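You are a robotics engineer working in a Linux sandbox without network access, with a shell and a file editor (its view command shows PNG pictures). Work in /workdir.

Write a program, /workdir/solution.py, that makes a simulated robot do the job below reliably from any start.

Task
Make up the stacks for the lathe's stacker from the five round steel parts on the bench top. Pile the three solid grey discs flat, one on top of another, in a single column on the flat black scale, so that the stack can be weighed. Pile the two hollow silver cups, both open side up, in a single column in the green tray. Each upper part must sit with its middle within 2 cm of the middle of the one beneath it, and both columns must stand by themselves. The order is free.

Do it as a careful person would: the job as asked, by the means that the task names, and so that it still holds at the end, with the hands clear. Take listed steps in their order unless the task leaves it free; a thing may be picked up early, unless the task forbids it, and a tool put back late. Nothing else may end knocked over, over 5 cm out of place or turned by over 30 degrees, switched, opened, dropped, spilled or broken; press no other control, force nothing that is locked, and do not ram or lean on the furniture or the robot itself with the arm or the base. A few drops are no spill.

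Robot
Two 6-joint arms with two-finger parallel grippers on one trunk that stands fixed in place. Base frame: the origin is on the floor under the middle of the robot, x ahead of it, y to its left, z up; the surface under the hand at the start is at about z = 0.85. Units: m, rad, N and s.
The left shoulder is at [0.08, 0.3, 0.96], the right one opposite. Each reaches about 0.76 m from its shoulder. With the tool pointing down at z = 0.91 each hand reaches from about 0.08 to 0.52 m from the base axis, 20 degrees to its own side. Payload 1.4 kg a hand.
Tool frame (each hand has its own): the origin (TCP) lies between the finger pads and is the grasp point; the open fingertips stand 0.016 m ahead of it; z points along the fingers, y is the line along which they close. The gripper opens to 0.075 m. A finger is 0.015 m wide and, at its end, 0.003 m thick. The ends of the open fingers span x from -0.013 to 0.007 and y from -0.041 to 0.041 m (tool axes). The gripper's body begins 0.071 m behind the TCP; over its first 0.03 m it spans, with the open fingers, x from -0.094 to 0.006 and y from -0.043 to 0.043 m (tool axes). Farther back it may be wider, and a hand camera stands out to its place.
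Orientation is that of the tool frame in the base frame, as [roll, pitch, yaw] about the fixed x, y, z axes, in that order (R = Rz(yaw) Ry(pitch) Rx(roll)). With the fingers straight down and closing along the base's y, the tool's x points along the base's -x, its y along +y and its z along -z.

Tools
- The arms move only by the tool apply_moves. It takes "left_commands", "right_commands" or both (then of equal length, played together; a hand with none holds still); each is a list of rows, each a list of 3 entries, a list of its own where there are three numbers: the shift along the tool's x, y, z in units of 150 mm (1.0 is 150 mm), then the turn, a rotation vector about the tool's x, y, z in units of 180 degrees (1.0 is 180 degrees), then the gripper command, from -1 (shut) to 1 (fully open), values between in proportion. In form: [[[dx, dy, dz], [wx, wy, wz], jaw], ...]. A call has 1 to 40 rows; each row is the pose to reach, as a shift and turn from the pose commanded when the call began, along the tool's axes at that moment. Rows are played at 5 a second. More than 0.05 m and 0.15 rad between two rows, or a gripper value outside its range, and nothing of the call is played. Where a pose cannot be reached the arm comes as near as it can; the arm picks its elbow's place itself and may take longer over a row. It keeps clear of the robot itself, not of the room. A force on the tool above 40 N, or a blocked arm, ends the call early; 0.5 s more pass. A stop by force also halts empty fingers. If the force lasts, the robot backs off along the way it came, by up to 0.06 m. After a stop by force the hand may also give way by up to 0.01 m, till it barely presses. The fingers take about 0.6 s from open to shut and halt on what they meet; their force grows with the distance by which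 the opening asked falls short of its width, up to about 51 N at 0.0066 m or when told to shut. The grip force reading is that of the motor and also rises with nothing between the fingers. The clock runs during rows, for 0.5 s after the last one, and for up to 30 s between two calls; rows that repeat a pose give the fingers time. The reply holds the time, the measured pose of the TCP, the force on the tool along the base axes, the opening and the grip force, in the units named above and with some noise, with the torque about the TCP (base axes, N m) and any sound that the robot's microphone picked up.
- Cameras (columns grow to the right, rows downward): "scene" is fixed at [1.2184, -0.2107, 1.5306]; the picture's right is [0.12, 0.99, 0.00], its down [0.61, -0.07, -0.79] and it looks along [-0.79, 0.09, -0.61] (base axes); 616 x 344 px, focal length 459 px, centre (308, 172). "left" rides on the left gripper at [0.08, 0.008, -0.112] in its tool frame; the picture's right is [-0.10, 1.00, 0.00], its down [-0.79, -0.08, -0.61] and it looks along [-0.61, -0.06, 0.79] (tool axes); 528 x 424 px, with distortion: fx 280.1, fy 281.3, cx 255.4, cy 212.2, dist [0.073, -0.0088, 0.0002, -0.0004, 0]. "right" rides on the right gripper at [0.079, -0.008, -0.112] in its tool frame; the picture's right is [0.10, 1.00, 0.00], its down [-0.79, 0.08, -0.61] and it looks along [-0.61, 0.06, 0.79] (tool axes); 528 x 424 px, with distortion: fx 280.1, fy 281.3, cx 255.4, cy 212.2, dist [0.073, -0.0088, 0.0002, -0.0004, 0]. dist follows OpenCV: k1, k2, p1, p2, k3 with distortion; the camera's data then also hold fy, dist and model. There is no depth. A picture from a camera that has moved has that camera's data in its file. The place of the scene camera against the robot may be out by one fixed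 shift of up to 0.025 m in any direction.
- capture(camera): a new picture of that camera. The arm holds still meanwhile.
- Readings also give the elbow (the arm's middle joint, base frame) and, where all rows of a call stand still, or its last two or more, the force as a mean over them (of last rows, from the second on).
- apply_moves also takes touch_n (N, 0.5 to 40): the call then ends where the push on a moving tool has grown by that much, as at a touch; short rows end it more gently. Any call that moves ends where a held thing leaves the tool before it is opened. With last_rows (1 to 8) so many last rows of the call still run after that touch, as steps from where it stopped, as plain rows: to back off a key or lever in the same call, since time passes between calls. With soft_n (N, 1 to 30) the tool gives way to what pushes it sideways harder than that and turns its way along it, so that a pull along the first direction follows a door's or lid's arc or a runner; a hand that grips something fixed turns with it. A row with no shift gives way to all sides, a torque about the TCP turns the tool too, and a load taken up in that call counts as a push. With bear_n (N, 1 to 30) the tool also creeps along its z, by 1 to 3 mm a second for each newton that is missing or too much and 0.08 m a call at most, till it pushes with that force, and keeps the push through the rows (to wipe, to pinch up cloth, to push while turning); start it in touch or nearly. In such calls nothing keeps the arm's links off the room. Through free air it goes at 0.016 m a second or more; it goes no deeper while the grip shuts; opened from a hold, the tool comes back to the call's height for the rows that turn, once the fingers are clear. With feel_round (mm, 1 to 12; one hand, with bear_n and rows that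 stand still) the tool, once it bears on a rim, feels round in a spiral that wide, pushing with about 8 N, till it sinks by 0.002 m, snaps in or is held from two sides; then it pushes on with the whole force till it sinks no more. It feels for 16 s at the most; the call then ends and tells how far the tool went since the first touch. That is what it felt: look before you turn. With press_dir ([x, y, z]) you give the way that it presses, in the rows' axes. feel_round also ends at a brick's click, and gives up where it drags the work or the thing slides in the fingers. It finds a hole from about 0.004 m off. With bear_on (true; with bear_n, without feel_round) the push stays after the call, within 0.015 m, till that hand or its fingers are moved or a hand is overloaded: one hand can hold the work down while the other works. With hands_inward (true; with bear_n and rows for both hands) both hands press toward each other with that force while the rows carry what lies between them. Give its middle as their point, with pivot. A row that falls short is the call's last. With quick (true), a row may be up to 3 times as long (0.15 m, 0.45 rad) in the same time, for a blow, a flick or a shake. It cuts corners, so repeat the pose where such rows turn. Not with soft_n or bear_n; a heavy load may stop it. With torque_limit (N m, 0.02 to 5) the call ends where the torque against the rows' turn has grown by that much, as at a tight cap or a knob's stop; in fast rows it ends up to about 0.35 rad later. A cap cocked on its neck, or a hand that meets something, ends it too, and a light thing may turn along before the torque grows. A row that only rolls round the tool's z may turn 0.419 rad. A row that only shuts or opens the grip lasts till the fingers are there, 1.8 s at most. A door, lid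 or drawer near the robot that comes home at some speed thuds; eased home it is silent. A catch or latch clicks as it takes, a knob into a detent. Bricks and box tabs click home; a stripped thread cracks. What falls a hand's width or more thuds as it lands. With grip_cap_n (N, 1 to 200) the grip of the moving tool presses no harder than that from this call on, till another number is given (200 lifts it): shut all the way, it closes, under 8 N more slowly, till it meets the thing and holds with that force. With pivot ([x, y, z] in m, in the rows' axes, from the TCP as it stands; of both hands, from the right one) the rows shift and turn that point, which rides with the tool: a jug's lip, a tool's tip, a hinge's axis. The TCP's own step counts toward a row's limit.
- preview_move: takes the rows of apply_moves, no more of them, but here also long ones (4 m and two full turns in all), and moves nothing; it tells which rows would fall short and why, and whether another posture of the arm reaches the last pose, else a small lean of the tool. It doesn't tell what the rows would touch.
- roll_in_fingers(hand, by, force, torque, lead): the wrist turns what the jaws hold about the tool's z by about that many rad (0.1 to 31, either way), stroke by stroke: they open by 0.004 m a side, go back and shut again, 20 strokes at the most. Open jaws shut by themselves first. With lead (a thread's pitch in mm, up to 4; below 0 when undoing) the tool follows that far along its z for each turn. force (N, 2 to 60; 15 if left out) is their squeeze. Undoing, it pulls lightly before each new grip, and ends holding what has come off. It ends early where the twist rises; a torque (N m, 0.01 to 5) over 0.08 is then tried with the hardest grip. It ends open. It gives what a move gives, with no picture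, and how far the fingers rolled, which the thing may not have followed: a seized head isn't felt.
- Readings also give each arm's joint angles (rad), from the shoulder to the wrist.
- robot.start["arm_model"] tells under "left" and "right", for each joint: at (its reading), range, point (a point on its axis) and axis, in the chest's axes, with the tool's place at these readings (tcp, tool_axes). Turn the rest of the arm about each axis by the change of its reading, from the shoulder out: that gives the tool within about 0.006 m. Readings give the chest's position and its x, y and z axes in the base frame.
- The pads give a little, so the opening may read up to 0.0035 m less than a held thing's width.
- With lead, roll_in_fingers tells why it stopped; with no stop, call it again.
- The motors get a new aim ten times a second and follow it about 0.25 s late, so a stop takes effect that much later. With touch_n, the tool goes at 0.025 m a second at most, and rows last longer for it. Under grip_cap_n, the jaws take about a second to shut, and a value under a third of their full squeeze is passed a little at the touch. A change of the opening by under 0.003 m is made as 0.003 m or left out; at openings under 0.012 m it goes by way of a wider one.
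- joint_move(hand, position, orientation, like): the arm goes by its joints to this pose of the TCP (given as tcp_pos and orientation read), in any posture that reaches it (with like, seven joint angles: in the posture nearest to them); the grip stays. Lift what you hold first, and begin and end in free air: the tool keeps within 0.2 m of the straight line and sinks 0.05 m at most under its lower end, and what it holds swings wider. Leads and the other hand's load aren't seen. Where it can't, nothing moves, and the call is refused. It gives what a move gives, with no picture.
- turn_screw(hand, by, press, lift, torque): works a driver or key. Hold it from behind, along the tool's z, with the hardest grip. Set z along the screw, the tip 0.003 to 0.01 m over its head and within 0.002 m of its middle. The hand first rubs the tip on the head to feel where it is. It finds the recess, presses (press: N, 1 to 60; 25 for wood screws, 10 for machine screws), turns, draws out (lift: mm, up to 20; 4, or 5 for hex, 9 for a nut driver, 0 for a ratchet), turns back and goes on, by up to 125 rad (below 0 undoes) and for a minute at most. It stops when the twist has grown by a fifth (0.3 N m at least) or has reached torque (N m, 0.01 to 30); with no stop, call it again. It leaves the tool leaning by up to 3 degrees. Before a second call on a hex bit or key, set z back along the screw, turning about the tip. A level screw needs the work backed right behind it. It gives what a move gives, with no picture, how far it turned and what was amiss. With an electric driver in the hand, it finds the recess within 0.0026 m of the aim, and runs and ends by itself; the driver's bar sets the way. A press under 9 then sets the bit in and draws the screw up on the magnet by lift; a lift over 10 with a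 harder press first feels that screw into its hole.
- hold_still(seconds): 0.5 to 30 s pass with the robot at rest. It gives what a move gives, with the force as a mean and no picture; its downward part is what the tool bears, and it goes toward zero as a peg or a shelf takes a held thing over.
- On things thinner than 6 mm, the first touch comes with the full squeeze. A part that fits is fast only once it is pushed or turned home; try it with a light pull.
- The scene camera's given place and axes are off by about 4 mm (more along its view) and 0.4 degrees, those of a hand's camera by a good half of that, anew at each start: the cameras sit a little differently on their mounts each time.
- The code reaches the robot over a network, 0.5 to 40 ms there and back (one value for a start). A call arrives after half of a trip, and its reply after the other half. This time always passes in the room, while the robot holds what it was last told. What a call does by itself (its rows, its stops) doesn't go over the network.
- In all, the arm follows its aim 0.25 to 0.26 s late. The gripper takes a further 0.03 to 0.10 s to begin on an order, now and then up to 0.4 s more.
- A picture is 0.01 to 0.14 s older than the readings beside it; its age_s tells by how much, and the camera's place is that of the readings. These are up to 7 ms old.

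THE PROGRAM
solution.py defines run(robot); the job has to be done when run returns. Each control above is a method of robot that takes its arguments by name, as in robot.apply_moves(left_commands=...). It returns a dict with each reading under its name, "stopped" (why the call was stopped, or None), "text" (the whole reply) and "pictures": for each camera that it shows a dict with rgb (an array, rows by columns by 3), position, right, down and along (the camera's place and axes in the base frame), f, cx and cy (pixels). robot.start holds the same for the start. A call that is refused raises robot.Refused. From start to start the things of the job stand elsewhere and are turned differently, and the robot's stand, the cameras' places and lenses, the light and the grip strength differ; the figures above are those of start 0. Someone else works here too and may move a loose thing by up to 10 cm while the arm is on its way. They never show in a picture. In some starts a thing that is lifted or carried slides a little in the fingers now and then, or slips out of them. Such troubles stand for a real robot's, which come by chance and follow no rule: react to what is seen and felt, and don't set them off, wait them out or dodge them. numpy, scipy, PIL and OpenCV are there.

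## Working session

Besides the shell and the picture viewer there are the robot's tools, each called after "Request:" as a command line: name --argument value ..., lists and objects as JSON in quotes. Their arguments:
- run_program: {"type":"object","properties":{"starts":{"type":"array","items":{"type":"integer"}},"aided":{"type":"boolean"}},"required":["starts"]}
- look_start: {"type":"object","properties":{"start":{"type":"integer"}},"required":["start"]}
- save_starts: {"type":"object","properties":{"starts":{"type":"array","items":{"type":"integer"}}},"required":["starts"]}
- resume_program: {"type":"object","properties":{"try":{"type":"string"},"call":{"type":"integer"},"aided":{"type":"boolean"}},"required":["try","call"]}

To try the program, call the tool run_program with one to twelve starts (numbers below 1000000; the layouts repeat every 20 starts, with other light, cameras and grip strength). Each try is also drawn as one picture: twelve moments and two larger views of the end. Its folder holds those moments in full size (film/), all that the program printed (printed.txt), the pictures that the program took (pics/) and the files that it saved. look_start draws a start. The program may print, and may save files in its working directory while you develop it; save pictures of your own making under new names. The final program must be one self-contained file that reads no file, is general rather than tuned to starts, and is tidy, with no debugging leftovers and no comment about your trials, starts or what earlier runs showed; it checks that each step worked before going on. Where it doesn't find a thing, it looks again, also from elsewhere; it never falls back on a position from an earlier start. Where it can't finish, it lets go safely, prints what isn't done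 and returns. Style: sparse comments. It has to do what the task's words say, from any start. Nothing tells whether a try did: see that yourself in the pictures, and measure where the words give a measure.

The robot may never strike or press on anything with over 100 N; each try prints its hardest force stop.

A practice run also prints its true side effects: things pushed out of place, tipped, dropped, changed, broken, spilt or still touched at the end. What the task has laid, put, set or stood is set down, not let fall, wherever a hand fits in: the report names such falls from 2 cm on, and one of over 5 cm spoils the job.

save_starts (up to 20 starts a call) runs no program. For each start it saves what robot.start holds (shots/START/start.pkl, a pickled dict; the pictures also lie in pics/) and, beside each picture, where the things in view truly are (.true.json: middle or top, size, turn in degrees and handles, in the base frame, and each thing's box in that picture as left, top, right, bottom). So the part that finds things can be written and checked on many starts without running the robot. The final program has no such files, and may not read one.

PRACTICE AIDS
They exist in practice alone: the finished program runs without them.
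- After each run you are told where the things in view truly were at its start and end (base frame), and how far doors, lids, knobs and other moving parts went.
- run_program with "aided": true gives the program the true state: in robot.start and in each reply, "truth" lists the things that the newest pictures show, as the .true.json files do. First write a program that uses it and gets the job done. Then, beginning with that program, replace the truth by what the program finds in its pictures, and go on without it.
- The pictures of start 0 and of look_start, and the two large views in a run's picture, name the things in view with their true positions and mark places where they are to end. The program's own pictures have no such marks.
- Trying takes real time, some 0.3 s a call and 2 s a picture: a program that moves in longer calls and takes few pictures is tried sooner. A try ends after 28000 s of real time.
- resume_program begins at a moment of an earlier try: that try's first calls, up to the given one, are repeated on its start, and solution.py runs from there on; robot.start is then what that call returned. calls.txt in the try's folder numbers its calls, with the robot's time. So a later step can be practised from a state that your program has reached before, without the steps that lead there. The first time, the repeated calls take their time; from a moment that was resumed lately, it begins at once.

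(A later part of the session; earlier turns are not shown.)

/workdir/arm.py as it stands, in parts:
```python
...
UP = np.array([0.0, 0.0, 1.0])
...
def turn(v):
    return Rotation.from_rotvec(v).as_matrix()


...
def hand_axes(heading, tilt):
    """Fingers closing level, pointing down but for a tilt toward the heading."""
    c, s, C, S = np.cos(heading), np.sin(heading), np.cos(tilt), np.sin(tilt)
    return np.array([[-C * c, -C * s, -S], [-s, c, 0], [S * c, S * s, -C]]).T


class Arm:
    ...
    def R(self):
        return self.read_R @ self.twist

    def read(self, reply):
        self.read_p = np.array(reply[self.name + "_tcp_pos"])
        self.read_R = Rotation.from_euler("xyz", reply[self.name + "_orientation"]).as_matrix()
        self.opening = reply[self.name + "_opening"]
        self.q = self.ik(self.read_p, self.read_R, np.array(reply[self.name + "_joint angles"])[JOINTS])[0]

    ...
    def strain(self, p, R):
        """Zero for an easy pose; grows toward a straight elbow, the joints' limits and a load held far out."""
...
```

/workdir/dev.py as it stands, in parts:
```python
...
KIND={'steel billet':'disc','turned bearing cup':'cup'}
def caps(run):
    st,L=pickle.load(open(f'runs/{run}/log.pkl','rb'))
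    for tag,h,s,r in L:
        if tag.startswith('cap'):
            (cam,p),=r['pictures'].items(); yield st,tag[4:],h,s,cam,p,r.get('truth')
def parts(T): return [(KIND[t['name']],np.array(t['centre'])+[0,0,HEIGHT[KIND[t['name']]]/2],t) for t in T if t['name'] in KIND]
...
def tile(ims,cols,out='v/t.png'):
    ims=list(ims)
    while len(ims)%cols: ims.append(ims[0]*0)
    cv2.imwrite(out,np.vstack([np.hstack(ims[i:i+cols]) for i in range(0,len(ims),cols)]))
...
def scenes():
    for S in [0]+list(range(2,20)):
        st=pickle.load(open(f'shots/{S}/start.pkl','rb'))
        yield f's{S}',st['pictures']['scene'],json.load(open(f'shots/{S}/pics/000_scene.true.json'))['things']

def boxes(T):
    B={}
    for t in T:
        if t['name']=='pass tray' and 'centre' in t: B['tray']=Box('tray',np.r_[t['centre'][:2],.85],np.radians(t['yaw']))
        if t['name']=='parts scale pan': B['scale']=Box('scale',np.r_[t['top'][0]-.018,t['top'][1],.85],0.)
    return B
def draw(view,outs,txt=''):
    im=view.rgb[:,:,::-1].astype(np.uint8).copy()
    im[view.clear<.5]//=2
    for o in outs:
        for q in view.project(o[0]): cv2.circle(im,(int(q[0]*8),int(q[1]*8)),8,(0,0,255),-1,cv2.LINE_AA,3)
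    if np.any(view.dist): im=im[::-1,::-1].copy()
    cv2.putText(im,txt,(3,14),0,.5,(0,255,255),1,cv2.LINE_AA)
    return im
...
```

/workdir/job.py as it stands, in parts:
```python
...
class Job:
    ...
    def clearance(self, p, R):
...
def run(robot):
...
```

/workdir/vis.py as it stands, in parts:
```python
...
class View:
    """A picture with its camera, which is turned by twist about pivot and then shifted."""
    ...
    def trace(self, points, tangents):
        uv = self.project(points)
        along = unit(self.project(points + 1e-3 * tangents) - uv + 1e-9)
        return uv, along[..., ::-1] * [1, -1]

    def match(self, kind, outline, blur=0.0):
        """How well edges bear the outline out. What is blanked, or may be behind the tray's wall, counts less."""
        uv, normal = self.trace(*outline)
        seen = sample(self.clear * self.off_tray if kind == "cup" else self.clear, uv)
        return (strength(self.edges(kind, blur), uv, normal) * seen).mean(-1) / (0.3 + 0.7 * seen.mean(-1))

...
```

Request:
run_program --starts '[23,31,33,27,37,38]' --aided true

```text
start 23: the program ran to its end; ended at 2543 s after 761 calls; force stops 0; side effects: cup c3 tipped; turned bearing cup was let fall 4 cm into its place; picture: runs/016_start23/film.png
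truly, at the start (base frame, m): steel billet middle [0.439, 0.274, 0.864], turned -20.0 degrees; parts scale pan top [0.548, 0.12, 0.868], turned -90.0 degrees; steel billet middle [0.636, 0.329, 0.864], turned 169.0 degrees; steel billet middle [0.479, 0.365, 0.864], turned 64.0 degrees; turned bearing cup middle [0.498, -0.028, 0.863], turned 165.0 degrees; pass tray top [0.531, -0.401, 0.854], turned -55.0 degrees; turned bearing cup middle [0.532, -0.142, 0.863], turned -56.0 degrees; pass tray middle [0.531, -0.401, 0.877], turned -55.0 degrees; parts scale tare button middle [0.444, 0.065, 0.869], slid to -0.0 (shut 0.0, open 0.002); parts scale middle [0.53, 0.12, 0.859], turned -90.0 degrees; left bench drawer middle [0.582, -0.424, 0.713], slid to 0.0 (shut 0.0, open 0.38)
truly, at the end (base frame, m): steel billet middle [0.531, 0.118, 0.882], turned 3.0 degrees; parts scale pan top [0.548, 0.12, 0.868], turned -90.0 degrees; steel billet middle [0.527, 0.12, 0.91], turned 141.0 degrees; steel billet middle [0.519, 0.121, 0.938], turned 137.0 degrees; turned bearing cup middle [0.482, -0.409, 0.867], turned 105.0 degrees; pass tray top [0.483, -0.416, 0.854], turned -62.0 degrees; turned bearing cup middle [0.45, -0.47, 0.884], turned 86.0 degrees; pass tray middle [0.483, -0.416, 0.877], turned -62.0 degrees; parts scale tare button middle [0.444, 0.065, 0.869], slid to -0.0 (shut 0.0, open 0.002); parts scale middle [0.53, 0.12, 0.859], turned -90.0 degrees
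truly, parts that move: parts scale tare button slides from 0 (shut) to 2 (open) mm: -0 at the start, -0 to -0 on the way, -0 at the end; left bench drawer slides from 0 (shut) to 380 (open) mm: 0 at the start, 0 to 0 on the way, 0 at the end
rying again: the cup is not where it was
Trying again: the cup is not where it was
Trying again: the cup is not where it was
Trying again: the cup is not where it was
Trying again: the cup is not where it was
Trying again: the cup is not where it was
Trying again: the cup is not where it was
Trying again: DROP disc edge 0.012 at [0.507, 0.218, 0.868] -> [0.505, 0.25, 0.864] tilt 0
Trying again: the disc is not where it was
#198 t=610.0 STOP stopped in row 7 (left hand): the held thing left the tool; the commanded pose is now the measured one
Trying again: stopped in row 7 (left hand): the held thing left the tool; the commanded pose is now the measured one
Trying again: DROP disc top 0.026 at [0.549, 0.133, 0.898] -> [0.592, 0.166, 0.898] tilt 90
Trying again: the disc has to be laid flat first
Trying again: the disc is not where it was
Trying again: the disc is not where it was
Trying again: the disc is not where it was
Trying again: DROP disc edge 0.020 at [0.469, 0.217, 0.925] -> [0.527, 0.12, 0.91] tilt 0
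Trying again: the cup is not where it was
#430 t=1261.2 STOP stopped in row 9 (right hand): the held thing left the tool; the commanded pose is now the measured one
Trying again: stopped in row 9 (right hand): the held thing left the tool; the commanded pose is now the measured one
Trying again: the cup is not where it was
Trying again: the cup is not where it was
Trying again: the cup is not where it was
Trying again: the cup is not where it was
Trying again: the cup is not where it was
Trying again: the cup is not where it was
Trying again: the cup is not where it was
Trying again: the cup is not where it was
Trying again: the cup is not where it was
Trying again: the cup is not where it was
Trying again: the cup is not where it was
Trying again: the fingers do not get round the cup
Trying again: the cup is not where it was
Trying again: the cup is not where it was
Trying again: the cup is not where it was
Trying again: the cup is not where it was
Trying again: the cup is not where it was
Trying again: the cup is not where it was
Trying again: DROP cup edge -0.025 at [0.529, -0.341, 0.879] -> [0.511, -0.446, 0.884] tilt 90
Trying again: the cup does not sit as it should
#750 t=2522.4 STOP stopped in row 8 (right hand): the held thing left the tool; the commanded pose is now the measured one
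Trying again: stopped in row 8 (right hand): the held thing left the tool; the commanded pose is now the measured one
Not done: 2 cup(s) not stacked on the tray

start 31: the program ran to its end; ended at 3174 s after 1085 calls; force stops 0; side effects: billet a8 tipped; cup c3 tipped; picture: runs/016_start31/film.png
truly, at the start (base frame, m): steel billet middle [0.568, 0.289, 0.864], turned 49.0 degrees; parts scale pan top [0.548, 0.12, 0.868], turned -90.0 degrees; steel billet middle [0.669, 0.289, 0.864], turned -105.0 degrees; steel billet middle [0.448, 0.368, 0.864], turned -127.0 degrees; turned bearing cup middle [0.42, -0.043, 0.863], turned 83.0 degrees; pass tray top [0.481, -0.294, 0.854], turned 161.0 degrees; turned bearing cup middle [0.566, -0.084, 0.863], turned 86.0 degrees; pass tray middle [0.481, -0.294, 0.877], turned 161.0 degrees; parts scale middle [0.53, 0.12, 0.859], turned -90.0 degrees; parts scale tare button middle [0.444, 0.065, 0.869], slid to -0.0 (shut 0.0, open 0.002); left bench drawer middle [0.582, -0.424, 0.713], slid to 0.0 (shut 0.0, open 0.38)
truly, at the end (base frame, m): steel billet middle [0.54, 0.12, 0.882], turned 138.0 degrees; parts scale pan top [0.548, 0.12, 0.868], turned -90.0 degrees; steel billet middle [0.537, 0.122, 0.91], turned 77.0 degrees; steel billet middle [0.536, 0.121, 0.938], turned -69.0 degrees; turned bearing cup middle [0.422, -0.032, 0.863], turned 143.0 degrees; pass tray top [0.492, -0.284, 0.854], turned 151.0 degrees; turned bearing cup middle [0.533, -0.175, 0.88], turned 157.0 degrees; pass tray middle [0.492, -0.284, 0.877], turned 151.0 degrees; parts scale tare button middle [0.444, 0.065, 0.869], slid to -0.0 (shut 0.0, open 0.002); parts scale middle [0.53,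 0.12, 0.859], turned -90.0 degrees
truly, parts that move: parts scale tare button slides from 0 (shut) to 2 (open) mm: -0 at the start, -0 to -0 on the way, -0 at the end; left bench drawer slides from 0 (shut) to 380 (open) mm: 0 at the start, 0 to 0 on the way, 0 at the end
#19 t=35.9 STOP stopped in row 6 (right hand): the held thing left the tool; the commanded pose is now the measured one
Trying again: stopped in row 6 (right hand): the held thing left the tool; the commanded pose is now the measured one
Trying again: DROP cup edge 0.002 at [0.456, -0.202, 0.854] -> [0.457, -0.204, 0.867] tilt 0
Trying again: DROP cup edge 0.015 at [0.526, -0.178, 0.884] -> [0.523, -0.171, 0.88] tilt 90
Trying again: the cup is not where it was
Trying again: the cup is not where it was
Trying again: the cup column is not where it stood
Trying again: the fingers do not get round the cup
Trying again: the cup is not where it was
Trying again: the cup is not where it was
Trying again: DROP disc edge 0.000 at [0.504, 0.218, 0.868] -> [0.502, 0.253, 0.864] tilt 0
Trying again: DROP disc top 0.045 at [0.545, 0.073, 0.899] -> [0.565, -0.038, 0.864] tilt 180
Trying again: DROP disc edge 0.023 at [0.611, 0.235, 0.923] -> [0.537, 0.123, 0.91] tilt 180
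Trying again: the cup column is not where it stood
Trying again: the fingers do not get round the cup
Trying again: the fingers do not get round the cup
Trying again: the fingers do not get round the cup
Trying again: the cup is not where it was
Trying again: the cup column is not where it stood
Trying again: the fingers do not get round the cup
Trying again: the cup is not where it was
Trying again: the cup is not where it was
Trying again: the cup column is not where it stood
Trying again: the cup is not where it was
Trying again: the cup column is not where it stood
Trying again: the cup column is not where it stood
Trying again: the fingers do not get round the cup
Trying again: the cup is not where it was
Trying again: the cup column is not where it stood
Trying again: the fingers do not get round the cup
Trying again: the cup column is not where it stood
Trying again: the fingers do not get round the cup
Not done: 2 cup(s) not stacked on the tray

start 33: the program ran to its end; ended at 2913 s after 787 calls; force stops 0; side effects: none; picture: runs/016_start33/film.png
truly, at the start (base frame, m): steel billet middle [0.42, 0.412, 0.864], turned 17.0 degrees; parts scale pan top [0.548, 0.17, 0.868], turned -90.0 degrees; steel billet middle [0.63, 0.432, 0.864], turned -101.0 degrees; steel billet middle [0.539, 0.352, 0.864], turned -36.0 degrees; turned bearing cup middle [0.487, -0.022, 0.863], turned 6.0 degrees; pass tray top [0.555, -0.328, 0.854], turned -154.0 degrees; turned bearing cup middle [0.583, -0.065, 0.863], turned -2.0 degrees; parts scale middle [0.53, 0.17, 0.859], turned -90.0 degrees; parts scale tare button middle [0.444, 0.115, 0.869], slid to -0.0 (shut 0.0, open 0.002); pass tray middle [0.555, -0.328, 0.877], turned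 -154.0 degrees; left bench drawer middle [0.582, -0.374, 0.713], slid to 0.0 (shut 0.0, open 0.38)
truly, at the end (base frame, m): steel billet middle [0.51, 0.18, 0.882], turned -136.0 degrees; parts scale pan top [0.548, 0.17, 0.868], turned -90.0 degrees; steel billet middle [0.509, 0.178, 0.91], turned -127.0 degrees; steel billet middle [0.507, 0.179, 0.938], turned -15.0 degrees; turned bearing cup middle [0.494, -0.019, 0.863], turned -39.0 degrees; pass tray top [0.587, -0.347, 0.854], turned -159.0 degrees; turned bearing cup middle [0.533, 0.057, 0.872], turned 148.0 degrees; parts scale middle [0.53, 0.17, 0.859], turned -90.0 degrees; pass tray middle [0.587, -0.347, 0.877], turned -159.0 degrees
truly, parts that move: parts scale tare button slides from 0 (shut) to 2 (open) mm: -0 at the start, -0 to -0 on the way, -0 at the end; left bench drawer slides from 0 (shut) to 380 (open) mm: 0 at the start, 0 to 0 on the way, 0 at the end
Trying again: DROP cup edge 0.001 at [0.535, -0.249, 0.854] -> [0.5, -0.159, 0.863] tilt 180
Trying again: the cup is not where it was
Trying again: the cup is not where it was
Trying again: the cup is not where it was
Trying again: the cup is not where it was
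Trying again: the cup is not where it was
Trying again: the cup is not where it was
Trying again: the cup is not where it was
Trying again: the cup is not where it was
Trying again: the cup is not where it was
Trying again: the cup is not where it was
Trying again: DROP disc edge 0.010 at [0.529, 0.267, 0.868] -> [0.517, 0.287, 0.864] tilt 0
Trying again: DROP disc top 0.017 at [0.521, 0.181, 0.892] -> [0.521, 0.177, 0.91] tilt 0
Trying again: DROP disc edge 0.005 at [0.499, 0.082, 0.919] -> [0.508, 0.179, 0.91] tilt 0
Trying again: the disc is not where it was
Trying again: the disc is not where it was
Trying again: the disc is not where it was
Trying again: the disc is not where it was
Trying again: the disc is not where it was
Trying again: the disc is not where it was
Trying again: the disc is not where it was
Trying again: the disc is not where it was
Trying again: DROP cup edge 0.008 at [0.549, -0.248, 0.883] -> [0.519, -0.183, 0.863] tilt 180
Trying again: the cup is not where it was
Trying again: the cup is not where it was
Trying again: the cup column is not where it stood
Trying again: the cup is not where it was
Trying again: the cup is not where it was
Trying again: the cup is not where it was
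Trying again: the cup is not where it was
Trying again: the cup is not where it was
Trying again: the cup is not where it was
Trying again: the cup is not where it was
Trying again: the cup is not where it was
Trying again: the cup column is not where it stood
Trying again: the cup is not where it was
Trying again: the cup is not where it was
Trying again: the cup is not where it was
Trying again: the cup is not where it was
Trying again: the cup is not where it was
Trying again: the cup is not where it was
Trying again: the cup is not where it was
Trying again: the cup is not where it was
Trying again: the cup is not where it was
Trying again: a cup is out of reach
Not done: 2 cup(s) not stacked on the tray

start 27: the program ran to its end; ended at 3265 s after 950 calls; force stops 1, the hardest at 40 N; side effects: billet a9 tipped; cup c2 tipped; billet a9 on the floor; picture: runs/016_start27/film.png
truly, at the start (base frame, m): steel billet middle [0.477, 0.169, 0.864], turned 89.0 degrees; parts scale pan top [0.548, 0.02, 0.868], turned -90.0 degrees; steel billet middle [0.662, 0.159, 0.864], turned 76.0 degrees; steel billet middle [0.611, 0.281, 0.864], turned -68.0 degrees; turned bearing cup middle [0.511, -0.136, 0.863], turned 37.0 degrees; pass tray top [0.489, -0.518, 0.854], turned 173.0 degrees; turned bearing cup middle [0.693, -0.206, 0.863], turned 95.0 degrees; pass tray middle [0.489, -0.518, 0.877], turned 173.0 degrees; parts scale tare button middle [0.444, -0.035, 0.869], slid to -0.0 (shut 0.0, open 0.002); parts scale middle [0.53, 0.02, 0.859], turned -90.0 degrees; left bench drawer middle [0.582, -0.524, 0.713], slid to 0.0 (shut 0.0, open 0.38)
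truly, at the end (base frame, m): steel billet middle [0.533, 0.02, 0.882], turned -98.0 degrees; parts scale pan top [0.548, 0.02, 0.868], turned -90.0 degrees; steel billet middle [0.526, 0.023, 0.91], turned 76.0 degrees; turned bearing cup middle [0.527, -0.549, 0.867], turned 78.0 degrees; pass tray top [0.505, -0.542, 0.854], turned 176.0 degrees; turned bearing cup middle [0.48, -0.105, 0.863], turned -95.0 degrees; parts scale tare button middle [0.444, -0.035, 0.869], slid to -0.0 (shut 0.0, open 0.002); parts scale middle [0.53, 0.02, 0.859], turned -90.0 degrees; pass tray middle [0.505, -0.542, 0.877], turned 176.0 degrees
truly, parts that move: parts scale tare button slides from 0 (shut) to 2 (open) mm: -0 at the start, -0 to -0 on the way, -0 at the end; left bench drawer slides from 0 (shut) to 380 (open) mm: 0 at the start, 0 to 0 on the way, 0 at the end
Trying again: DROP cup edge -0.009 at [0.483, -0.456, 0.854] -> [0.459, -0.493, 0.867] tilt 180
Trying again: the cup is not where it was
Trying again: the cup is not where it was
Trying again: the cup is not where it was
Trying again: the cup is not where it was
Trying again: the cup is not where it was
Trying again: the cup is not where it was
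Trying again: the cup is not where it was
Trying again: the cup is not where it was
Trying again: the cup is not where it was
Trying again: the cup is not where it was
Trying again: the cup is not where it was
Trying again: DROP disc edge 0.024 at [0.575, 0.125, 0.868] -> [0.571, 0.13, 0.873] tilt 20
Trying again: DROP disc top 0.038 at [0.506, 0.035, 0.9] -> [0.533, 0.02, 0.882] tilt 0
Trying again: the tray is not where it stood
Trying again: the cup does not sit as it should
Trying again: the cup is not where it was
Trying again: the cup does not come to rest at the right height
Trying again: the cup does not come to rest at the right height
Trying again: the cup does not come to rest at the right height
Trying again: the cup does not come to rest at the right height
Trying again: the cup does not come to rest at the right height
Trying again: the cup does not come to rest at the right height
Trying again: the cup does not sit as it should
Trying again: the cup is not where it was
Trying again: the cup does not come to rest at the right height
Trying again: the cup does not come to rest at the right height
Trying again: the cup does not sit as it should
Trying again: the cup is not where it was
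Trying again: the cup is not where it was
Trying again: the cup is not where it was
Trying again: the cup is not where it was
Trying again: the cup is not where it was
Trying again: the cup is not where it was
Trying again: the cup is not where it was
Trying again: the cup is not where it was
Trying again: the cup is not where it was
Trying again: a pose is out of reach
#948 t=3261.0 STOP stopped in row 1 (right hand): the force on the tool passed its limit at 40 N (the readings are from after the stop); the commanded
Giving up: stopped in row 1 (right hand): the force on the tool passed its limit at 40 N (the readings are from after the stop); the commanded pose is
Not done: 2 cup(s) not stacked on the tray; 1 disc(s) not stacked on the scale

start 37: the program ran to its end; ended at 2923 s after 916 calls; force stops 0; side effects: billet a9 tipped; cup c2 tipped; cup c3 tipped; cup c2 on the floor; pass tray was pushed out of place; picture: runs/016_start37/film.png
truly, at the start (base frame, m): steel billet middle [0.434, 0.262, 0.864], turned 90.0 degrees; parts scale pan top [0.548, 0.12, 0.868], turned -90.0 degrees; steel billet middle [0.623, 0.293, 0.864], turned 116.0 degrees; steel billet middle [0.487, 0.39, 0.864], turned 148.0 degrees; turned bearing cup middle [0.544, -0.178, 0.863], turned -117.0 degrees; pass tray top [0.654, -0.353, 0.854], turned -161.0 degrees; turned bearing cup middle [0.474, -0.047, 0.863], turned 164.0 degrees; pass tray middle [0.654, -0.353, 0.877], turned -161.0 degrees; parts scale tare button middle [0.444, 0.065, 0.869], slid to -0.0 (shut 0.0, open 0.002); left bench drawer middle [0.582, -0.424, 0.713], slid to 0.0 (shut 0.0, open 0.38); parts scale middle [0.53, 0.12, 0.859], turned -90.0 degrees
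truly, at the end (base frame, m): steel billet middle [0.566, 0.091, 0.882], turned -146.0 degrees; parts scale pan top [0.548, 0.12, 0.868], turned -90.0 degrees; steel billet middle [0.564, 0.093, 0.91], turned 127.0 degrees; steel billet middle [0.562, 0.093, 0.938], turned 104.0 degrees; turned bearing cup middle [-0.007, 0.372, 0.013], turned 139.0 degrees; pass tray top [0.565, -0.129, 0.854], turned -137.0 degrees; turned bearing cup middle [0.552, -0.208, 0.867], turned -153.0 degrees; parts scale tare button middle [0.444, 0.065, 0.869], slid to -0.0 (shut 0.0, open 0.002); parts scale middle [0.53, 0.12, 0.859], turned -90.0 degrees; pass tray middle [0.565, -0.129, 0.877], turned -137.0 degrees
truly, parts that move: parts scale tare button slides from 0 (shut) to 2 (open) mm: -0 at the start, -0 to -0 on the way, -0 at the end; left bench drawer slides from 0 (shut) to 380 (open) mm: 0 at the start, 0 to 0 on the way, 0 at the end
7] tilt 180
Trying again: the cup is not where it was
Trying again: the cup is not where it was
Trying again: the cup is not where it was
Trying again: the cup is not where it was
Trying again: the cup is not where it was
Trying again: the cup is not where it was
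Trying again: the cup is not where it was
Trying again: the cup is not where it was
Trying again: the cup is not where it was
Trying again: the cup is not where it was
Trying again: DROP disc edge 0.024 at [0.459, 0.23, 0.868] -> [0.452, 0.245, 0.864] tilt 0
Trying again: DROP disc top 0.037 at [0.537, 0.063, 0.906] -> [0.451, -0.006, 0.864] tilt 180
Trying again: DROP disc edge 0.014 at [0.532, 0.222, 0.924] -> [0.564, 0.093, 0.91] tilt 180
Trying again: the cup does not come to rest at the right height
Trying again: the hand does not get over the cup
Trying again: the cup is not where it was
Trying again: the hand does not get over the cup
Trying again: the cup is not where it was
Trying again: the grip on the cup is wrong
Trying again: the cup is not where it was
Trying again: the cup is not where it was
Trying again: DROP cup edge 0.025 at [0.545, -0.205, 0.881] -> [0.572, -0.31, 0.867] tilt 180
Trying again: the cup is not where it was
Trying again: the cup is not where it was
Trying again: the tray is not where it stood
Trying again: the tray is not where it stood
Trying again: the cup does not come to rest at the right height
#610 t=1816.5 STOP stopped in row 1 (right hand): the arm was blocked; the commanded pose is now the measured one
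Trying again: the cup is not where it was
Trying again: the cup is not where it was
Trying again: the cup is not where it was
Trying again: the cup is not where it was
Trying again: the cup is not where it was
Trying again: the cup is not where it was
Trying again: the cup is not where it was
Trying again: the cup is not where it was
Trying again: the cup is not where it was
Trying again: a pose is out of reach
Trying again: the fingers do not get round the disc
Trying again: a disc is out of reach
Trying again: the disc is not where it was
Trying again: a pose is out of reach
Trying again: the disc is not where it was
Trying again: a disc is out of reach
Trying again: the disc is not where it was
Trying again: a disc is out of reach
Trying again: a pose is out of reach
Trying again: a disc is out of reach
Trying again: a disc is out of reach
Trying again: a disc is out of reach
Not done: 2 cup(s) not stacked on the tray; 1 disc(s) not stacked on the scale

start 38: the program ran to its end; ended at 1288 s after 369 calls; force stops 0; side effects: billet a9 tipped; cup c2 tipped; cup c3 was dropped, not set down; cup c2 was dropped, not set down; turned bearing cup was let fall 4 cm into its place; picture: runs/016_start38/film.png
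truly, at the start (base frame, m): steel billet middle [0.455, 0.228, 0.864], turned -180.0 degrees; parts scale pan top [0.498, 0.07, 0.868], turned -90.0 degrees; steel billet middle [0.605, 0.235, 0.864], turned -155.0 degrees; steel billet middle [0.615, 0.335, 0.864], turned -98.0 degrees; turned bearing cup middle [0.442, -0.147, 0.863], turned 34.0 degrees; pass tray top [0.491, -0.314, 0.854], turned 90.0 degrees; turned bearing cup middle [0.547, -0.151, 0.863], turned -173.0 degrees; pass tray middle [0.491, -0.314, 0.877], turned 90.0 degrees; parts scale middle [0.48, 0.07, 0.859], turned -90.0 degrees; parts scale tare button middle [0.394, 0.015, 0.869], slid to -0.0 (shut 0.0, open 0.002); left bench drawer middle [0.532, -0.474, 0.713], slid to 0.0 (shut 0.0, open 0.38)
truly, at the end (base frame, m): 
truly, parts that move: parts scale tare button slides from 0 (shut) to 2 (open) mm: -0 at the start, -0 to -0 on the way, -0 at the end; left bench drawer slides from 0 (shut) to 380 (open) mm: 0 at the start, 0 to 0 on the way, 0 at the end
Trying again: DROP cup edge 0.022 at [0.449, -0.18, 0.854] -> [0.444, -0.113, 0.863] tilt 180
Trying again: the cup is not where it was
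Trying again: the cup is not where it was
Trying again: the cup is not where it was
Trying again: the cup is not where it was
Trying again: the cup is not where it was
Trying again: the cup is not where it was
Trying again: the cup is not where it was
Trying again: the cup is not where it was
Trying again: the cup is not where it was
Trying again: the cup is not where it was
Trying again: DROP disc edge 0.008 at [0.466, 0.166, 0.868] -> [0.462, 0.18, 0.873] tilt 20
Trying again: DROP disc top 0.041 at [0.489, 0.109, 0.897] -> [0.496, 0.23, 0.864] tilt 180
Trying again: DROP disc edge 0.022 at [0.538, 0.178, 0.92] -> [0.481, 0.07, 0.91] tilt 180
Traceback (most recent call last):
ValueError: min() iterable argument is empty
```

```bash
cd /workdir; grep -h DROP runs/016_*/trace.txt | grep cup | cut -c15-; for s in 23 31 33 27 37 38; do echo "== $s"; grep -A22 -m1 "DROP cup" runs/016_start$s/trace.txt | grep -E "capture|near|fallen|plan" | cut -c1-140 | head -7; done
```

```text
DROP cup edge -0.013 at [0.509, -0.298, 0.854] -> [0.539, -0.375, 0.867] tilt 180
DROP cup edge -0.025 at [0.529, -0.341, 0.879] -> [0.511, -0.446, 0.884] tilt 90
DROP cup edge -0.009 at [0.483, -0.456, 0.854] -> [0.459, -0.493, 0.867] tilt 180
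DROP cup edge 0.002 at [0.456, -0.202, 0.854] -> [0.457, -0.204, 0.867] tilt 0
DROP cup edge 0.015 at [0.526, -0.178, 0.884] -> [0.523, -0.171, 0.88] tilt 90
DROP cup edge 0.001 at [0.535, -0.249, 0.854] -> [0.5, -0.159, 0.863] tilt 180
DROP cup edge 0.008 at [0.549, -0.248, 0.883] -> [0.519, -0.183, 0.863] tilt 180
DROP cup edge -0.011 at [0.586, -0.301, 0.854] -> [0.593, -0.373, 0.867] tilt 180
DROP cup edge 0.025 at [0.545, -0.205, 0.881] -> [0.572, -0.31, 0.867] tilt 180
DROP cup edge 0.022 at [0.449, -0.18, 0.854] -> [0.444, -0.113, 0.863] tilt 180
== 23
    #52 capture right [([0.498, -0.028, 0.863], 0), ([0.539, -0.375, 0.867], 180)]
    #54 capture right [([0.498, -0.028, 0.863], 0), ([0.539, -0.375, 0.867], 180)]
    #56 capture right [([0.498, -0.028, 0.863], 0), ([0.539, -0.375, 0.867], 180)]
  fallen cup [0.523, -0.387, 0.886] tilt 40 s0.59
  near [0.511, -0.298, 0.881]: cup [0.523, -0.387, 0.886] tilt 40 s0.59
    #58 capture right [([0.498, -0.028, 0.863], 0), ([0.539, -0.375, 0.867], 180)]
== 31
    #40 capture right [([0.457, -0.204, 0.867], 0), ([0.566, -0.084, 0.863], 0)]
  near [0.458, -0.199, 0.877]: cup [0.447, -0.216, 0.881] tilt 0 s0.60
  plan tilt 26 swing -30 clear -0.006 twist [1.9, 2.7, -0.5] dz -0.000 fr [0.9, 0.9, 0.7, 0.9, 1.5, 1.1]
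    #42 capture right [([0.457, -0.204, 0.867], 0), ([0.566, -0.084, 0.863], 0)]
    #44 capture right [([0.457, -0.204, 0.867], 0), ([0.566, -0.084, 0.863], 0)]
    #50 capture right [([0.472, -0.302, 0.938], 1), ([0.566, -0.084, 0.863], 0)]
    #52 capture right [([0.487, -0.266, 0.939], 3), ([0.566, -0.084, 0.863], 0)]
== 33
    #29 capture right [([0.5, -0.159, 0.863], 180), ([0.583, -0.065, 0.863], 0)]
    #31 capture right [([0.5, -0.159, 0.863], 180), ([0.583, -0.065, 0.863], 0)]
    #33 capture right [([0.5, -0.159, 0.863], 180), ([0.583, -0.065, 0.863], 0)]
  fallen cup [0.619, -0.228, 0.871] tilt 58 s0.45
  near [0.515, -0.253, 0.877]: cup [0.619, -0.228, 0.871] tilt 58 s0.45
    #35 capture right [([0.5, -0.159, 0.863], 180), ([0.583, -0.065, 0.863], 0)]
    #37 capture right [([0.5, -0.159, 0.863], 180), ([0.583, -0.065, 0.863], 0)]
== 27
    #29 capture right [([0.459, -0.493, 0.867], 180), ([0.693, -0.206, 0.863], 0)]
    #31 capture right [([0.459, -0.493, 0.867], 180), ([0.693, -0.206, 0.863], 0)]
    #33 capture right [([0.459, -0.493, 0.867], 180), ([0.693, -0.206, 0.863], 0)]
== 37
    #38 capture right [([0.544, -0.178, 0.863], 0), ([0.593, -0.373, 0.867], 180)]
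    #40 capture right [([0.544, -0.178, 0.863], 0), ([0.593, -0.373, 0.867], 180)]
    #42 capture right [([0.544, -0.178, 0.863], 0), ([0.593, -0.373, 0.867], 180)]
== 38
    #27 capture right [([0.444, -0.113, 0.863], 180), ([0.547, -0.151, 0.863], 0)]
  near [0.45, -0.184, 0.877]: cup [0.537, -0.149, 0.877] tilt 0 s0.46
    #29 capture right [([0.444, -0.113, 0.863], 180), ([0.547, -0.151, 0.863], 0)]
  near [0.537, -0.149, 0.877]: cup [0.542, -0.15, 0.877] tilt 0 s0.52
  plan tilt 22 swing 45 clear 0.015 twist [1.1, 4.2, -0.4] dz -0.003 fr [0.9, 0.9, 0.8, 0.6, 1.4, 1.1]
    #31 capture right [([0.444, -0.113, 0.863], 180), ([0.547, -0.151, 0.863], 0)]
    #33 capture right [([0.444, -0.113, 0.863], 180), ([0.547, -0.151, 0.863], 0)]
```

```bash
cd /workdir && ls -la runs/016_*/log.pkl; python - <<'E'
from dev import *
def pics(run,ns):
    st,L=pickle.load(open(f'runs/{run}/log.pkl','rb'))
    return [draw(View(r['pictures'][cam]),[],f'{run[-2:]} {m}') for m,cam,last,r in L if m in ns and cam!='scene']
ims=pics('016_start23',(52,54,58))+pics('016_start33',(29,31,35))+pics('016_start38',(27,29))+pics('016_start27',(29,))
tile(ims,3)
E
grep -A16 "DROP cup edge 0.015" runs/016_start31/trace.txt | grep -E "capture|near|fallen|plan" | cut -c1-140
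```

```text
-rw-r--r-- 1 agent agent 184823988 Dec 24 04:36 runs/016_start23/log.pkl
-rw-r--r-- 1 agent agent 199538344 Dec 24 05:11 runs/016_start27/log.pkl
-rw-r--r-- 1 agent agent 238353869 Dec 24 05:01 runs/016_start31/log.pkl
-rw-r--r-- 1 agent agent 194990499 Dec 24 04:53 runs/016_start33/log.pkl
-rw-r--r-- 1 agent agent 218080902 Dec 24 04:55 runs/016_start37/log.pkl
-rw-r--r-- 1 agent agent  87872904 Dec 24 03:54 runs/016_start38/log.pkl
    #84 capture right [([0.484, -0.263, 0.867], 0), ([0.523, -0.171, 0.88], 90)]
    #86 capture right [([0.484, -0.263, 0.867], 0), ([0.523, -0.171, 0.88], 90)]
    #88 capture right [([0.484, -0.263, 0.867], 0), ([0.523, -0.171, 0.88], 90)]
    #90 capture right [([0.484, -0.263, 0.867], 0), ([0.523, -0.171, 0.88], 90)]
  fallen cup [0.432, -0.155, 0.877] tilt 45 s0.42
```

View /workdir/v/t.png

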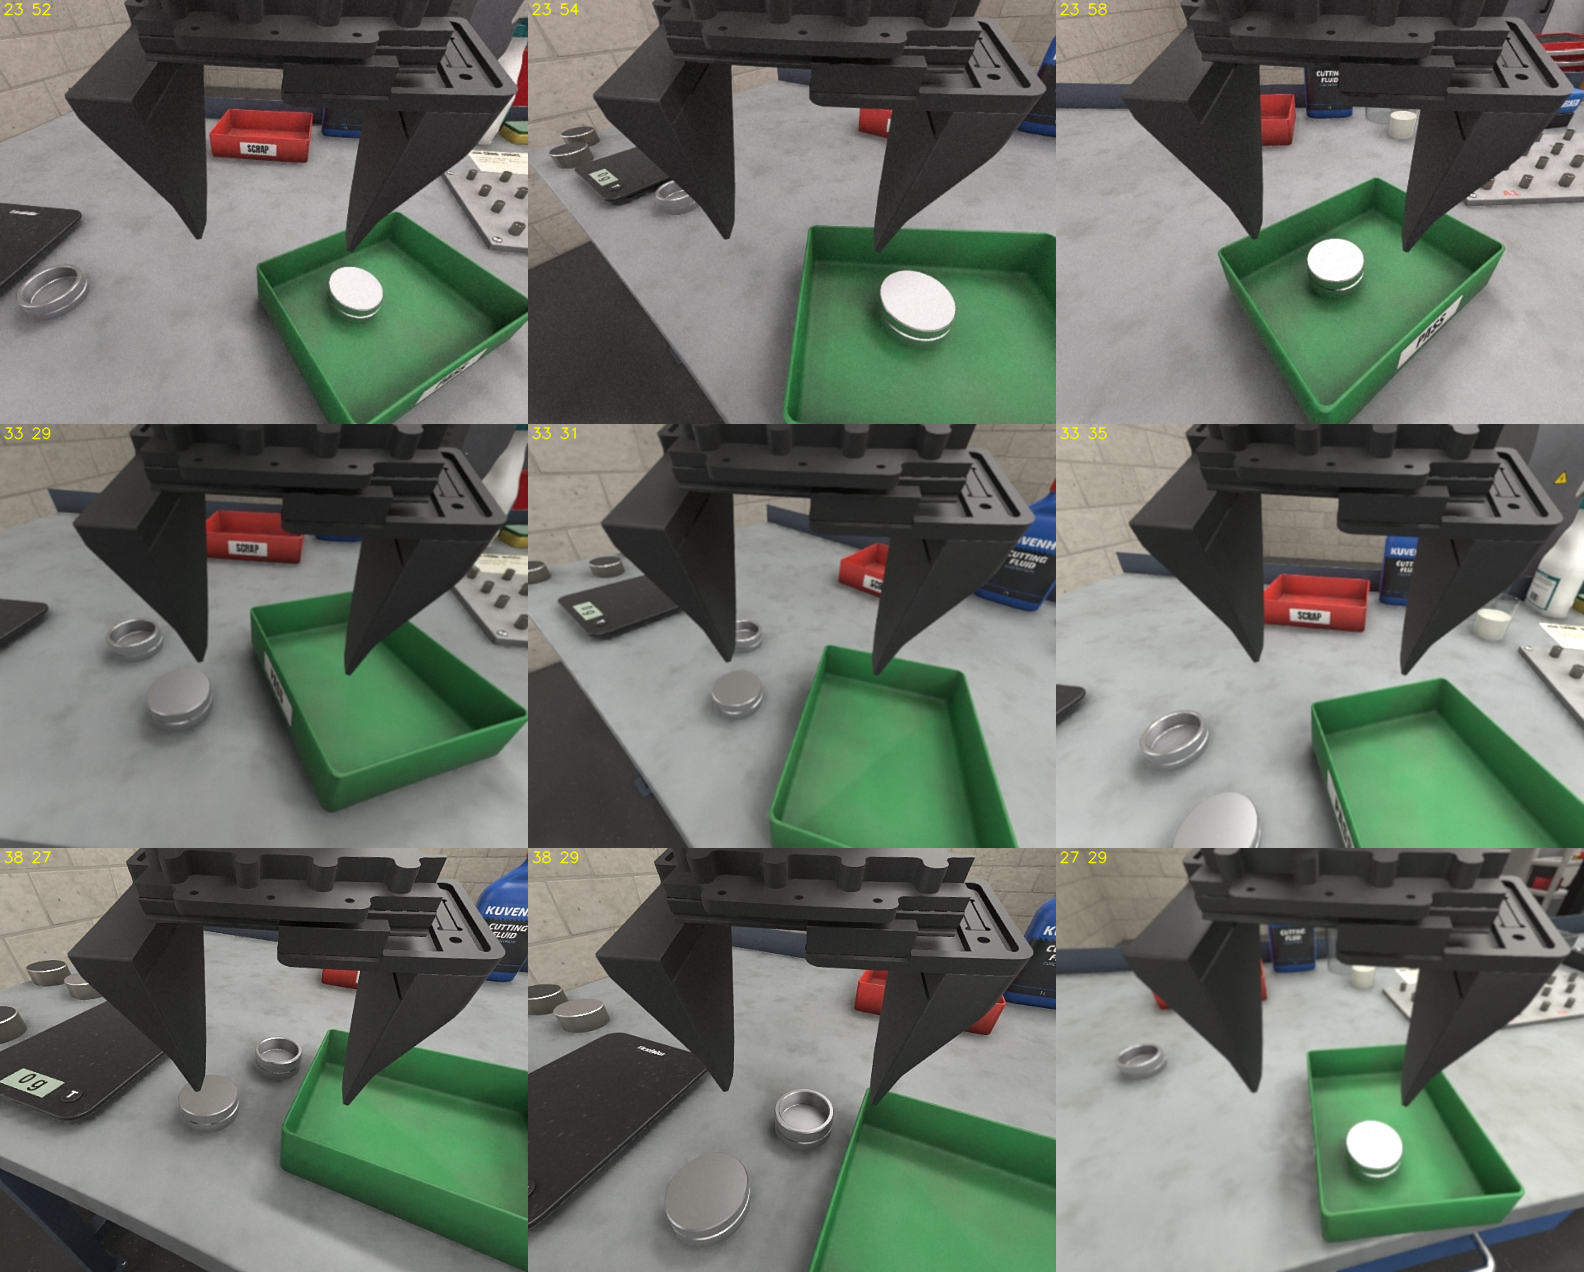

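```bash
cd /workdir && cat > /tmp/r1.py <<'E'
import sys; sys.path.insert(0,'/workdir')
from dev import *
from job import *
class Rb: start=pickle.load(open('shots/0/start.pkl','rb'))
j=Job(Rb); a=j.arms['right']
for r in(.28,.32,.36,.40,.44,.48,.52):
    line=f'r {r}: '
    for sw in(0,15,30,45,60,90):
        p=a.points[0]*[1,1,0]+[r*np.cos(.3),r*np.sin(.3),.878]
        ok=[t for t in range(-60,70,2) if max(a.strain(p+h*UP,hand_axes(.3+np.radians(sw),np.radians(t))) for h in(0,.03))<4]
        line+=f' sw{sw} {ok[0] if ok else None}..{ok[-1] if ok else None}'
    print(line)
for t in range(-50,66,5): print(t,round(j.clearance(np.array([.5,0,.875]),hand_axes(0,np.radians(t)))*1000),end=' | ')
print()
for name,p,T in scenes():
    B=boxes(T); print(name,'scale',B['scale'].foot[:2].round(2),'tray',B['tray'].foot[:2].round(2),round(np.degrees(B['tray'].yaw)%180),'cups',[t[:2].round(2).tolist() for k,t,_ in parts(T) if k=='cup'],[ (t['name'],t.get('centre')) for t in T if 'drawer' in t['name']][:1])
E
python /tmp/r1.py; python - <<'E'
import json
print([t['name'] for t in json.load(open('/workdir/shots/0/pics/000_scene.true.json'))['things']])
E
```

```text
r 0.28:  sw0 -22..62 sw15 -24..64 sw30 -26..68 sw45 -30..68 sw60 -40..68 sw90 -60..46
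r 0.32:  sw0 -18..68 sw15 -18..68 sw30 -20..68 sw45 -24..68 sw60 -32..68 sw90 -60..48
r 0.36:  sw0 -12..68 sw15 -12..68 sw30 -14..68 sw45 -18..68 sw60 -26..68 sw90 -60..52
r 0.4:  sw0 -6..68 sw15 -6..68 sw30 -8..68 sw45 -10..68 sw60 -16..68 sw90 -56..54
r 0.44:  sw0 0..68 sw15 0..68 sw30 0..68 sw45 -2..68 sw60 -6..68 sw90 -46..46
r 0.48:  sw0 10..68 sw15 10..68 sw30 10..68 sw45 8..68 sw60 8..68 sw90 -10..16
r 0.52:  sw0 18..68 sw15 20..68 sw30 20..68 sw45 22..68 sw60 26..68 sw90 None..None
-50 -1 | -45 9 | -40 12 | -35 12 | -30 13 | -25 13 | -20 14 | -15 14 | -10 15 | -5 16 | 0 17 | 5 16 | 10 16 | 15 16 | 20 16 | 25 16 | 30 16 | 35 16 | 40 16 | 45 17 | 50 17 | 55 9 | 60 -4 | 65 -16 | 
s0 scale [0.53 0.02] tray [ 0.62 -0.4 ] 89 cups [[0.5, -0.17], [0.67, -0.14]] [('left bench drawer', [0.582, -0.524, 0.713])]
s2 scale [0.53 0.02] tray [ 0.64 -0.31] 0 cups [[0.46, -0.14], [0.6, -0.14]] [('left bench drawer', [0.582, -0.524, 0.713])]
s3 scale [0.53 0.12] tray [ 0.53 -0.4 ] 125 cups [[0.5, -0.03], [0.53, -0.14]] [('left bench drawer', [0.582, -0.424, 0.713])]
s4 scale [0.48 0.22] tray [ 0.44 -0.3 ] 174 cups [[0.45, -0.02], [0.6, -0.04]] [('left bench drawer', [0.532, -0.324, 0.713])]
s5 scale [0.53 0.02] tray [ 0.48 -0.43] 145 cups [[0.44, -0.12], [0.64, -0.24]] [('left bench drawer', [0.582, -0.524, 0.713])]
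s6 scale [0.53 0.07] tray [ 0.6  -0.38] 139 cups [[0.43, -0.13], [0.6, -0.09]] [('left bench drawer', [0.582, -0.474, 0.713])]
s7 scale [0.53 0.02] tray [ 0.49 -0.52] 173 cups [[0.51, -0.14], [0.69, -0.21]] [('left bench drawer', [0.582, -0.524, 0.713])]
s8 scale [0.53 0.02] tray [ 0.63 -0.48] 30 cups [[0.48, -0.26], [0.59, -0.15]] [('left bench drawer', [0.582, -0.524, 0.713])]
s9 scale [0.53 0.12] tray [ 0.6  -0.41] 32 cups [[0.47, -0.13], [0.63, -0.05]] [('left bench drawer', [0.582, -0.424, 0.713])]
s10 scale [0.53 0.02] tray [ 0.5  -0.44] 166 cups [[0.48, -0.17], [0.66, -0.13]] [('left bench drawer', [0.582, -0.524, 0.713])]
s11 scale [0.53 0.12] tray [ 0.48 -0.29] 161 cups [[0.42, -0.04], [0.57, -0.08]] [('left bench drawer', [0.582, -0.424, 0.713])]
s12 scale [0.53 0.12] tray [ 0.59 -0.4 ] 49 cups [[0.43, -0.02], [0.68, -0.17]] [('left bench drawer', [0.582, -0.424, 0.713])]
s13 scale [0.53 0.17] tray [ 0.56 -0.33] 26 cups [[0.49, -0.02], [0.58, -0.06]] [('left bench drawer', [0.582, -0.374, 0.713])]
s14 scale [0.53 0.12] tray [ 0.51 -0.33] 144 cups [[0.5, -0.02], [0.63, -0.05]] [('left bench drawer', [0.582, -0.424, 0.713])]
s15 scale [0.48 0.07] tray [ 0.53 -0.37] 20 cups [[0.37, -0.15], [0.63, -0.08]] [('left bench drawer', [0.532, -0.474, 0.713])]
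s16 scale [0.48 0.07] tray [ 0.55 -0.32] 32 cups [[0.36, -0.07], [0.63, -0.13]] [('left bench drawer', [0.532, -0.474, 0.713])]
s17 scale [0.53 0.12] tray [ 0.65 -0.35] 19 cups [[0.54, -0.18], [0.47, -0.05]] [('left bench drawer', [0.582, -0.424, 0.713])]
s18 scale [0.48 0.07] tray [ 0.49 -0.31] 90 cups [[0.44, -0.15], [0.55, -0.15]] [('left bench drawer', [0.532, -0.474, 0.713])]
s19 scale [0.53 0.07] tray [ 0.53 -0.41] 77 cups [[0.47, -0.18], [0.62, -0.16]] [('left bench drawer', [0.582, -0.474, 0.713])]
['steel billet', 'parts scale pan', 'steel billet', 'steel billet', 'turned bearing cup', 'pass tray', 'turned bearing cup', 'pass tray', 'parts scale tare button', 'left bench drawer', 'parts scale']
```

```bash
cd /workdir && for f in runs/01[2456]_*/trace.txt; do awk -v f=$f '/load [1-9]/{n++; last=$0} /left the tool/&&/STOP/{getline a; getline b; print substr(f,6,11), "after", n, "moves;", $0 ~ /left hand/ ? "disc":"cup", $6, $7, substr(last,9,26), "->", substr(b,9,26)} /plan tilt/{n=0}' $f; done
```

```text
012_start22 after 1 moves; cup row 7 r [0.599, -0.133, 0.89] er -> r [0.604, -0.133, 0.98] er
012_start22 after 1 moves; disc row 4 l [0.409, 0.262, 0.89] err -> l [0.42, 0.262, 0.98] err 
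012_start24 after 2 moves; disc row 4 l [0.599, 0.354, 0.914] er -> l [0.405, 0.232, 1.012] er
012_start25 after 1 moves; cup row 4 r [0.439, -0.125, 0.887] e -> r [0.444, -0.124, 0.98] er
012_start28 after 1 moves; cup row 7 r [0.475, -0.258, 0.888] e -> r [0.48, -0.258, 0.98] err
012_start28 after 5 moves; cup row 6 r [0.48, -0.236, 0.952] er -> r [0.397, -0.248, 0.997] e
012_start28 after 1 moves; disc row 4 l [0.501, 0.17, 0.892] err -> l [0.52, 0.165, 0.98] err 
014_start24 after 1 moves; cup row 1 r [0.527, 0.006, 0.893] er -> r [0.536, 0.01, 0.98] err 
014_start28 after 2 moves; disc row 4 l [0.603, 0.18, 0.918] err -> l [0.463, 0.053, 1.046] er
015_start22 after 2 moves; disc row 7 l [0.403, 0.169, 0.917] er -> l [0.458, 0.112, 0.98] err
015_start22 after 1 moves; disc row 4 l [0.424, 0.145, 0.892] er -> l [0.442, 0.136, 0.98] err
015_start22 after 1 moves; disc row 6 l [0.621, 0.278, 0.897] er -> l [0.638, 0.276, 0.98] err
016_start23 after 0 moves; cup row 6  -> r [0.538, -0.132, 0.98] er
016_start23 after 1 moves; disc row 7 l [0.508, 0.247, 0.894] er -> l [0.52, 0.245, 0.98] err 
016_start23 after 1 moves; cup row 9 r [0.54, -0.381, 0.9] err  -> r [0.543, -0.382, 0.98] er
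016_start23 after 1 moves; cup row 8 r [0.486, -0.408, 0.896] e -> r [0.49, -0.411, 0.98] err
016_start31 after 0 moves; cup row 6  -> r [0.428, -0.04, 0.98] err
```

```bash
cd /workdir && cat > /tmp/mkset.py <<'E'
import sys,re,glob,pickle,os; sys.path.insert(0,'/workdir')
from dev import *
os.makedirs('/tmp/set',exist_ok=True)
for run in sorted(sum([glob.glob(f'runs/{a}*') for a in sys.argv[1:]],[])):
    st,L=pickle.load(open(f'{run}/log.pkl','rb')); P={n:(cam,last,r) for n,cam,last,r in L}
    lines=open(f'{run}/trace.txt').read().split('\n'); cal={}; caps=[]; seen=set(); boxes_={}
    for i,l in enumerate(lines):
        m=re.match(r' +#(\d+) capture (left|right)',l)
        if m: caps.append(int(m[1])); hand=m[2]
        m=re.match(r' +plan .*twist (\[.*?\]) dz (\S+)',l)
        if m: cal[hand]=(np.radians(eval(m[1])),float(m[2]))
        m=re.match(r' survey .*\] (\[\(.scale.*)',l)
        if l.startswith('  fallen'):
            point=np.array(eval(re.match(r' +near (\[.*?\])',lines[i+1])[1])); kind='cup' if hand=='right' else 'disc'
            T=[t for t in P[caps[-3]][2]['truth'] if t['name'] in KIND]
            key=(kind,tuple((point[:2]/.04).round()),tuple((tuple((np.array(t['centre'])/.02).round()),round(t['tilt']/10)) for t in T if KIND[t['name']]==kind))
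            if key in seen: continue
            seen.add(key); tw,dz=cal.get(hand,(np.zeros(3),0.)); V=[]
            for n in caps[-3:]:
                cam,last,r=P[n]; R=Rotation.from_euler('xyz',last[cam+'_orientation']).as_matrix()
                V.append((r['pictures'][cam],dz*UP,np.array(last[cam+'_tcp_pos']),R@turn(tw)@R.T))
            pickle.dump(dict(views=V,point=point,kind=kind,truth=T,boxes=boxes(P[caps[-3]][2]['truth'])),open(f'/tmp/set/{run[5:8]}_{run[-2:]}_{caps[-3]:04d}.pkl','wb'))
E
python /tmp/mkset.py 016 015; python - <<'E'
import glob,pickle,numpy as np,collections
C=collections.Counter()
for f in sorted(glob.glob('/tmp/set/*')):
    d=pickle.load(open(f,'rb')); T=[t for t in d['truth'] if np.abs(np.array(t['centre'])-d['point'])[:2].max()<.11]
    C[d['kind'],tuple(sorted((t['name'][0],round(t['tilt']/10)*10) for t in T))]+=1
print(sum(C.values()),C)
E
```

```text
150 Counter({('cup', (('t', 180),)): 25, ('cup', (('t', 0), ('t', 90))): 19, ('cup', ()): 19, ('cup', (('t', 90),)): 17, ('disc', ()): 11, ('cup', (('t', 0),)): 10, ('disc', (('s', 0), ('s', 0))): 8, ('cup', (('t', 30), ('t', 180))): 8, ('cup', (('t', 0), ('t', 180))): 8, ('disc', (('s', 0),)): 4, ('cup', (('s', 0), ('s', 0), ('s', 180))): 4, ('disc', (('t', 0),)): 3, ('disc', (('t', 180),)): 3, ('disc', (('s', 0), ('s', 0), ('s', 180))): 3, ('disc', (('t', 90),)): 2, ('disc', (('s', 0), ('s', 180))): 2, ('disc', (('s', 0), ('s', 90))): 1, ('disc', (('s', 0), ('s', 0), ('t', 0))): 1, ('disc', (('t', 0), ('t', 20))): 1, ('disc', (('s', 180),)): 1})
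```

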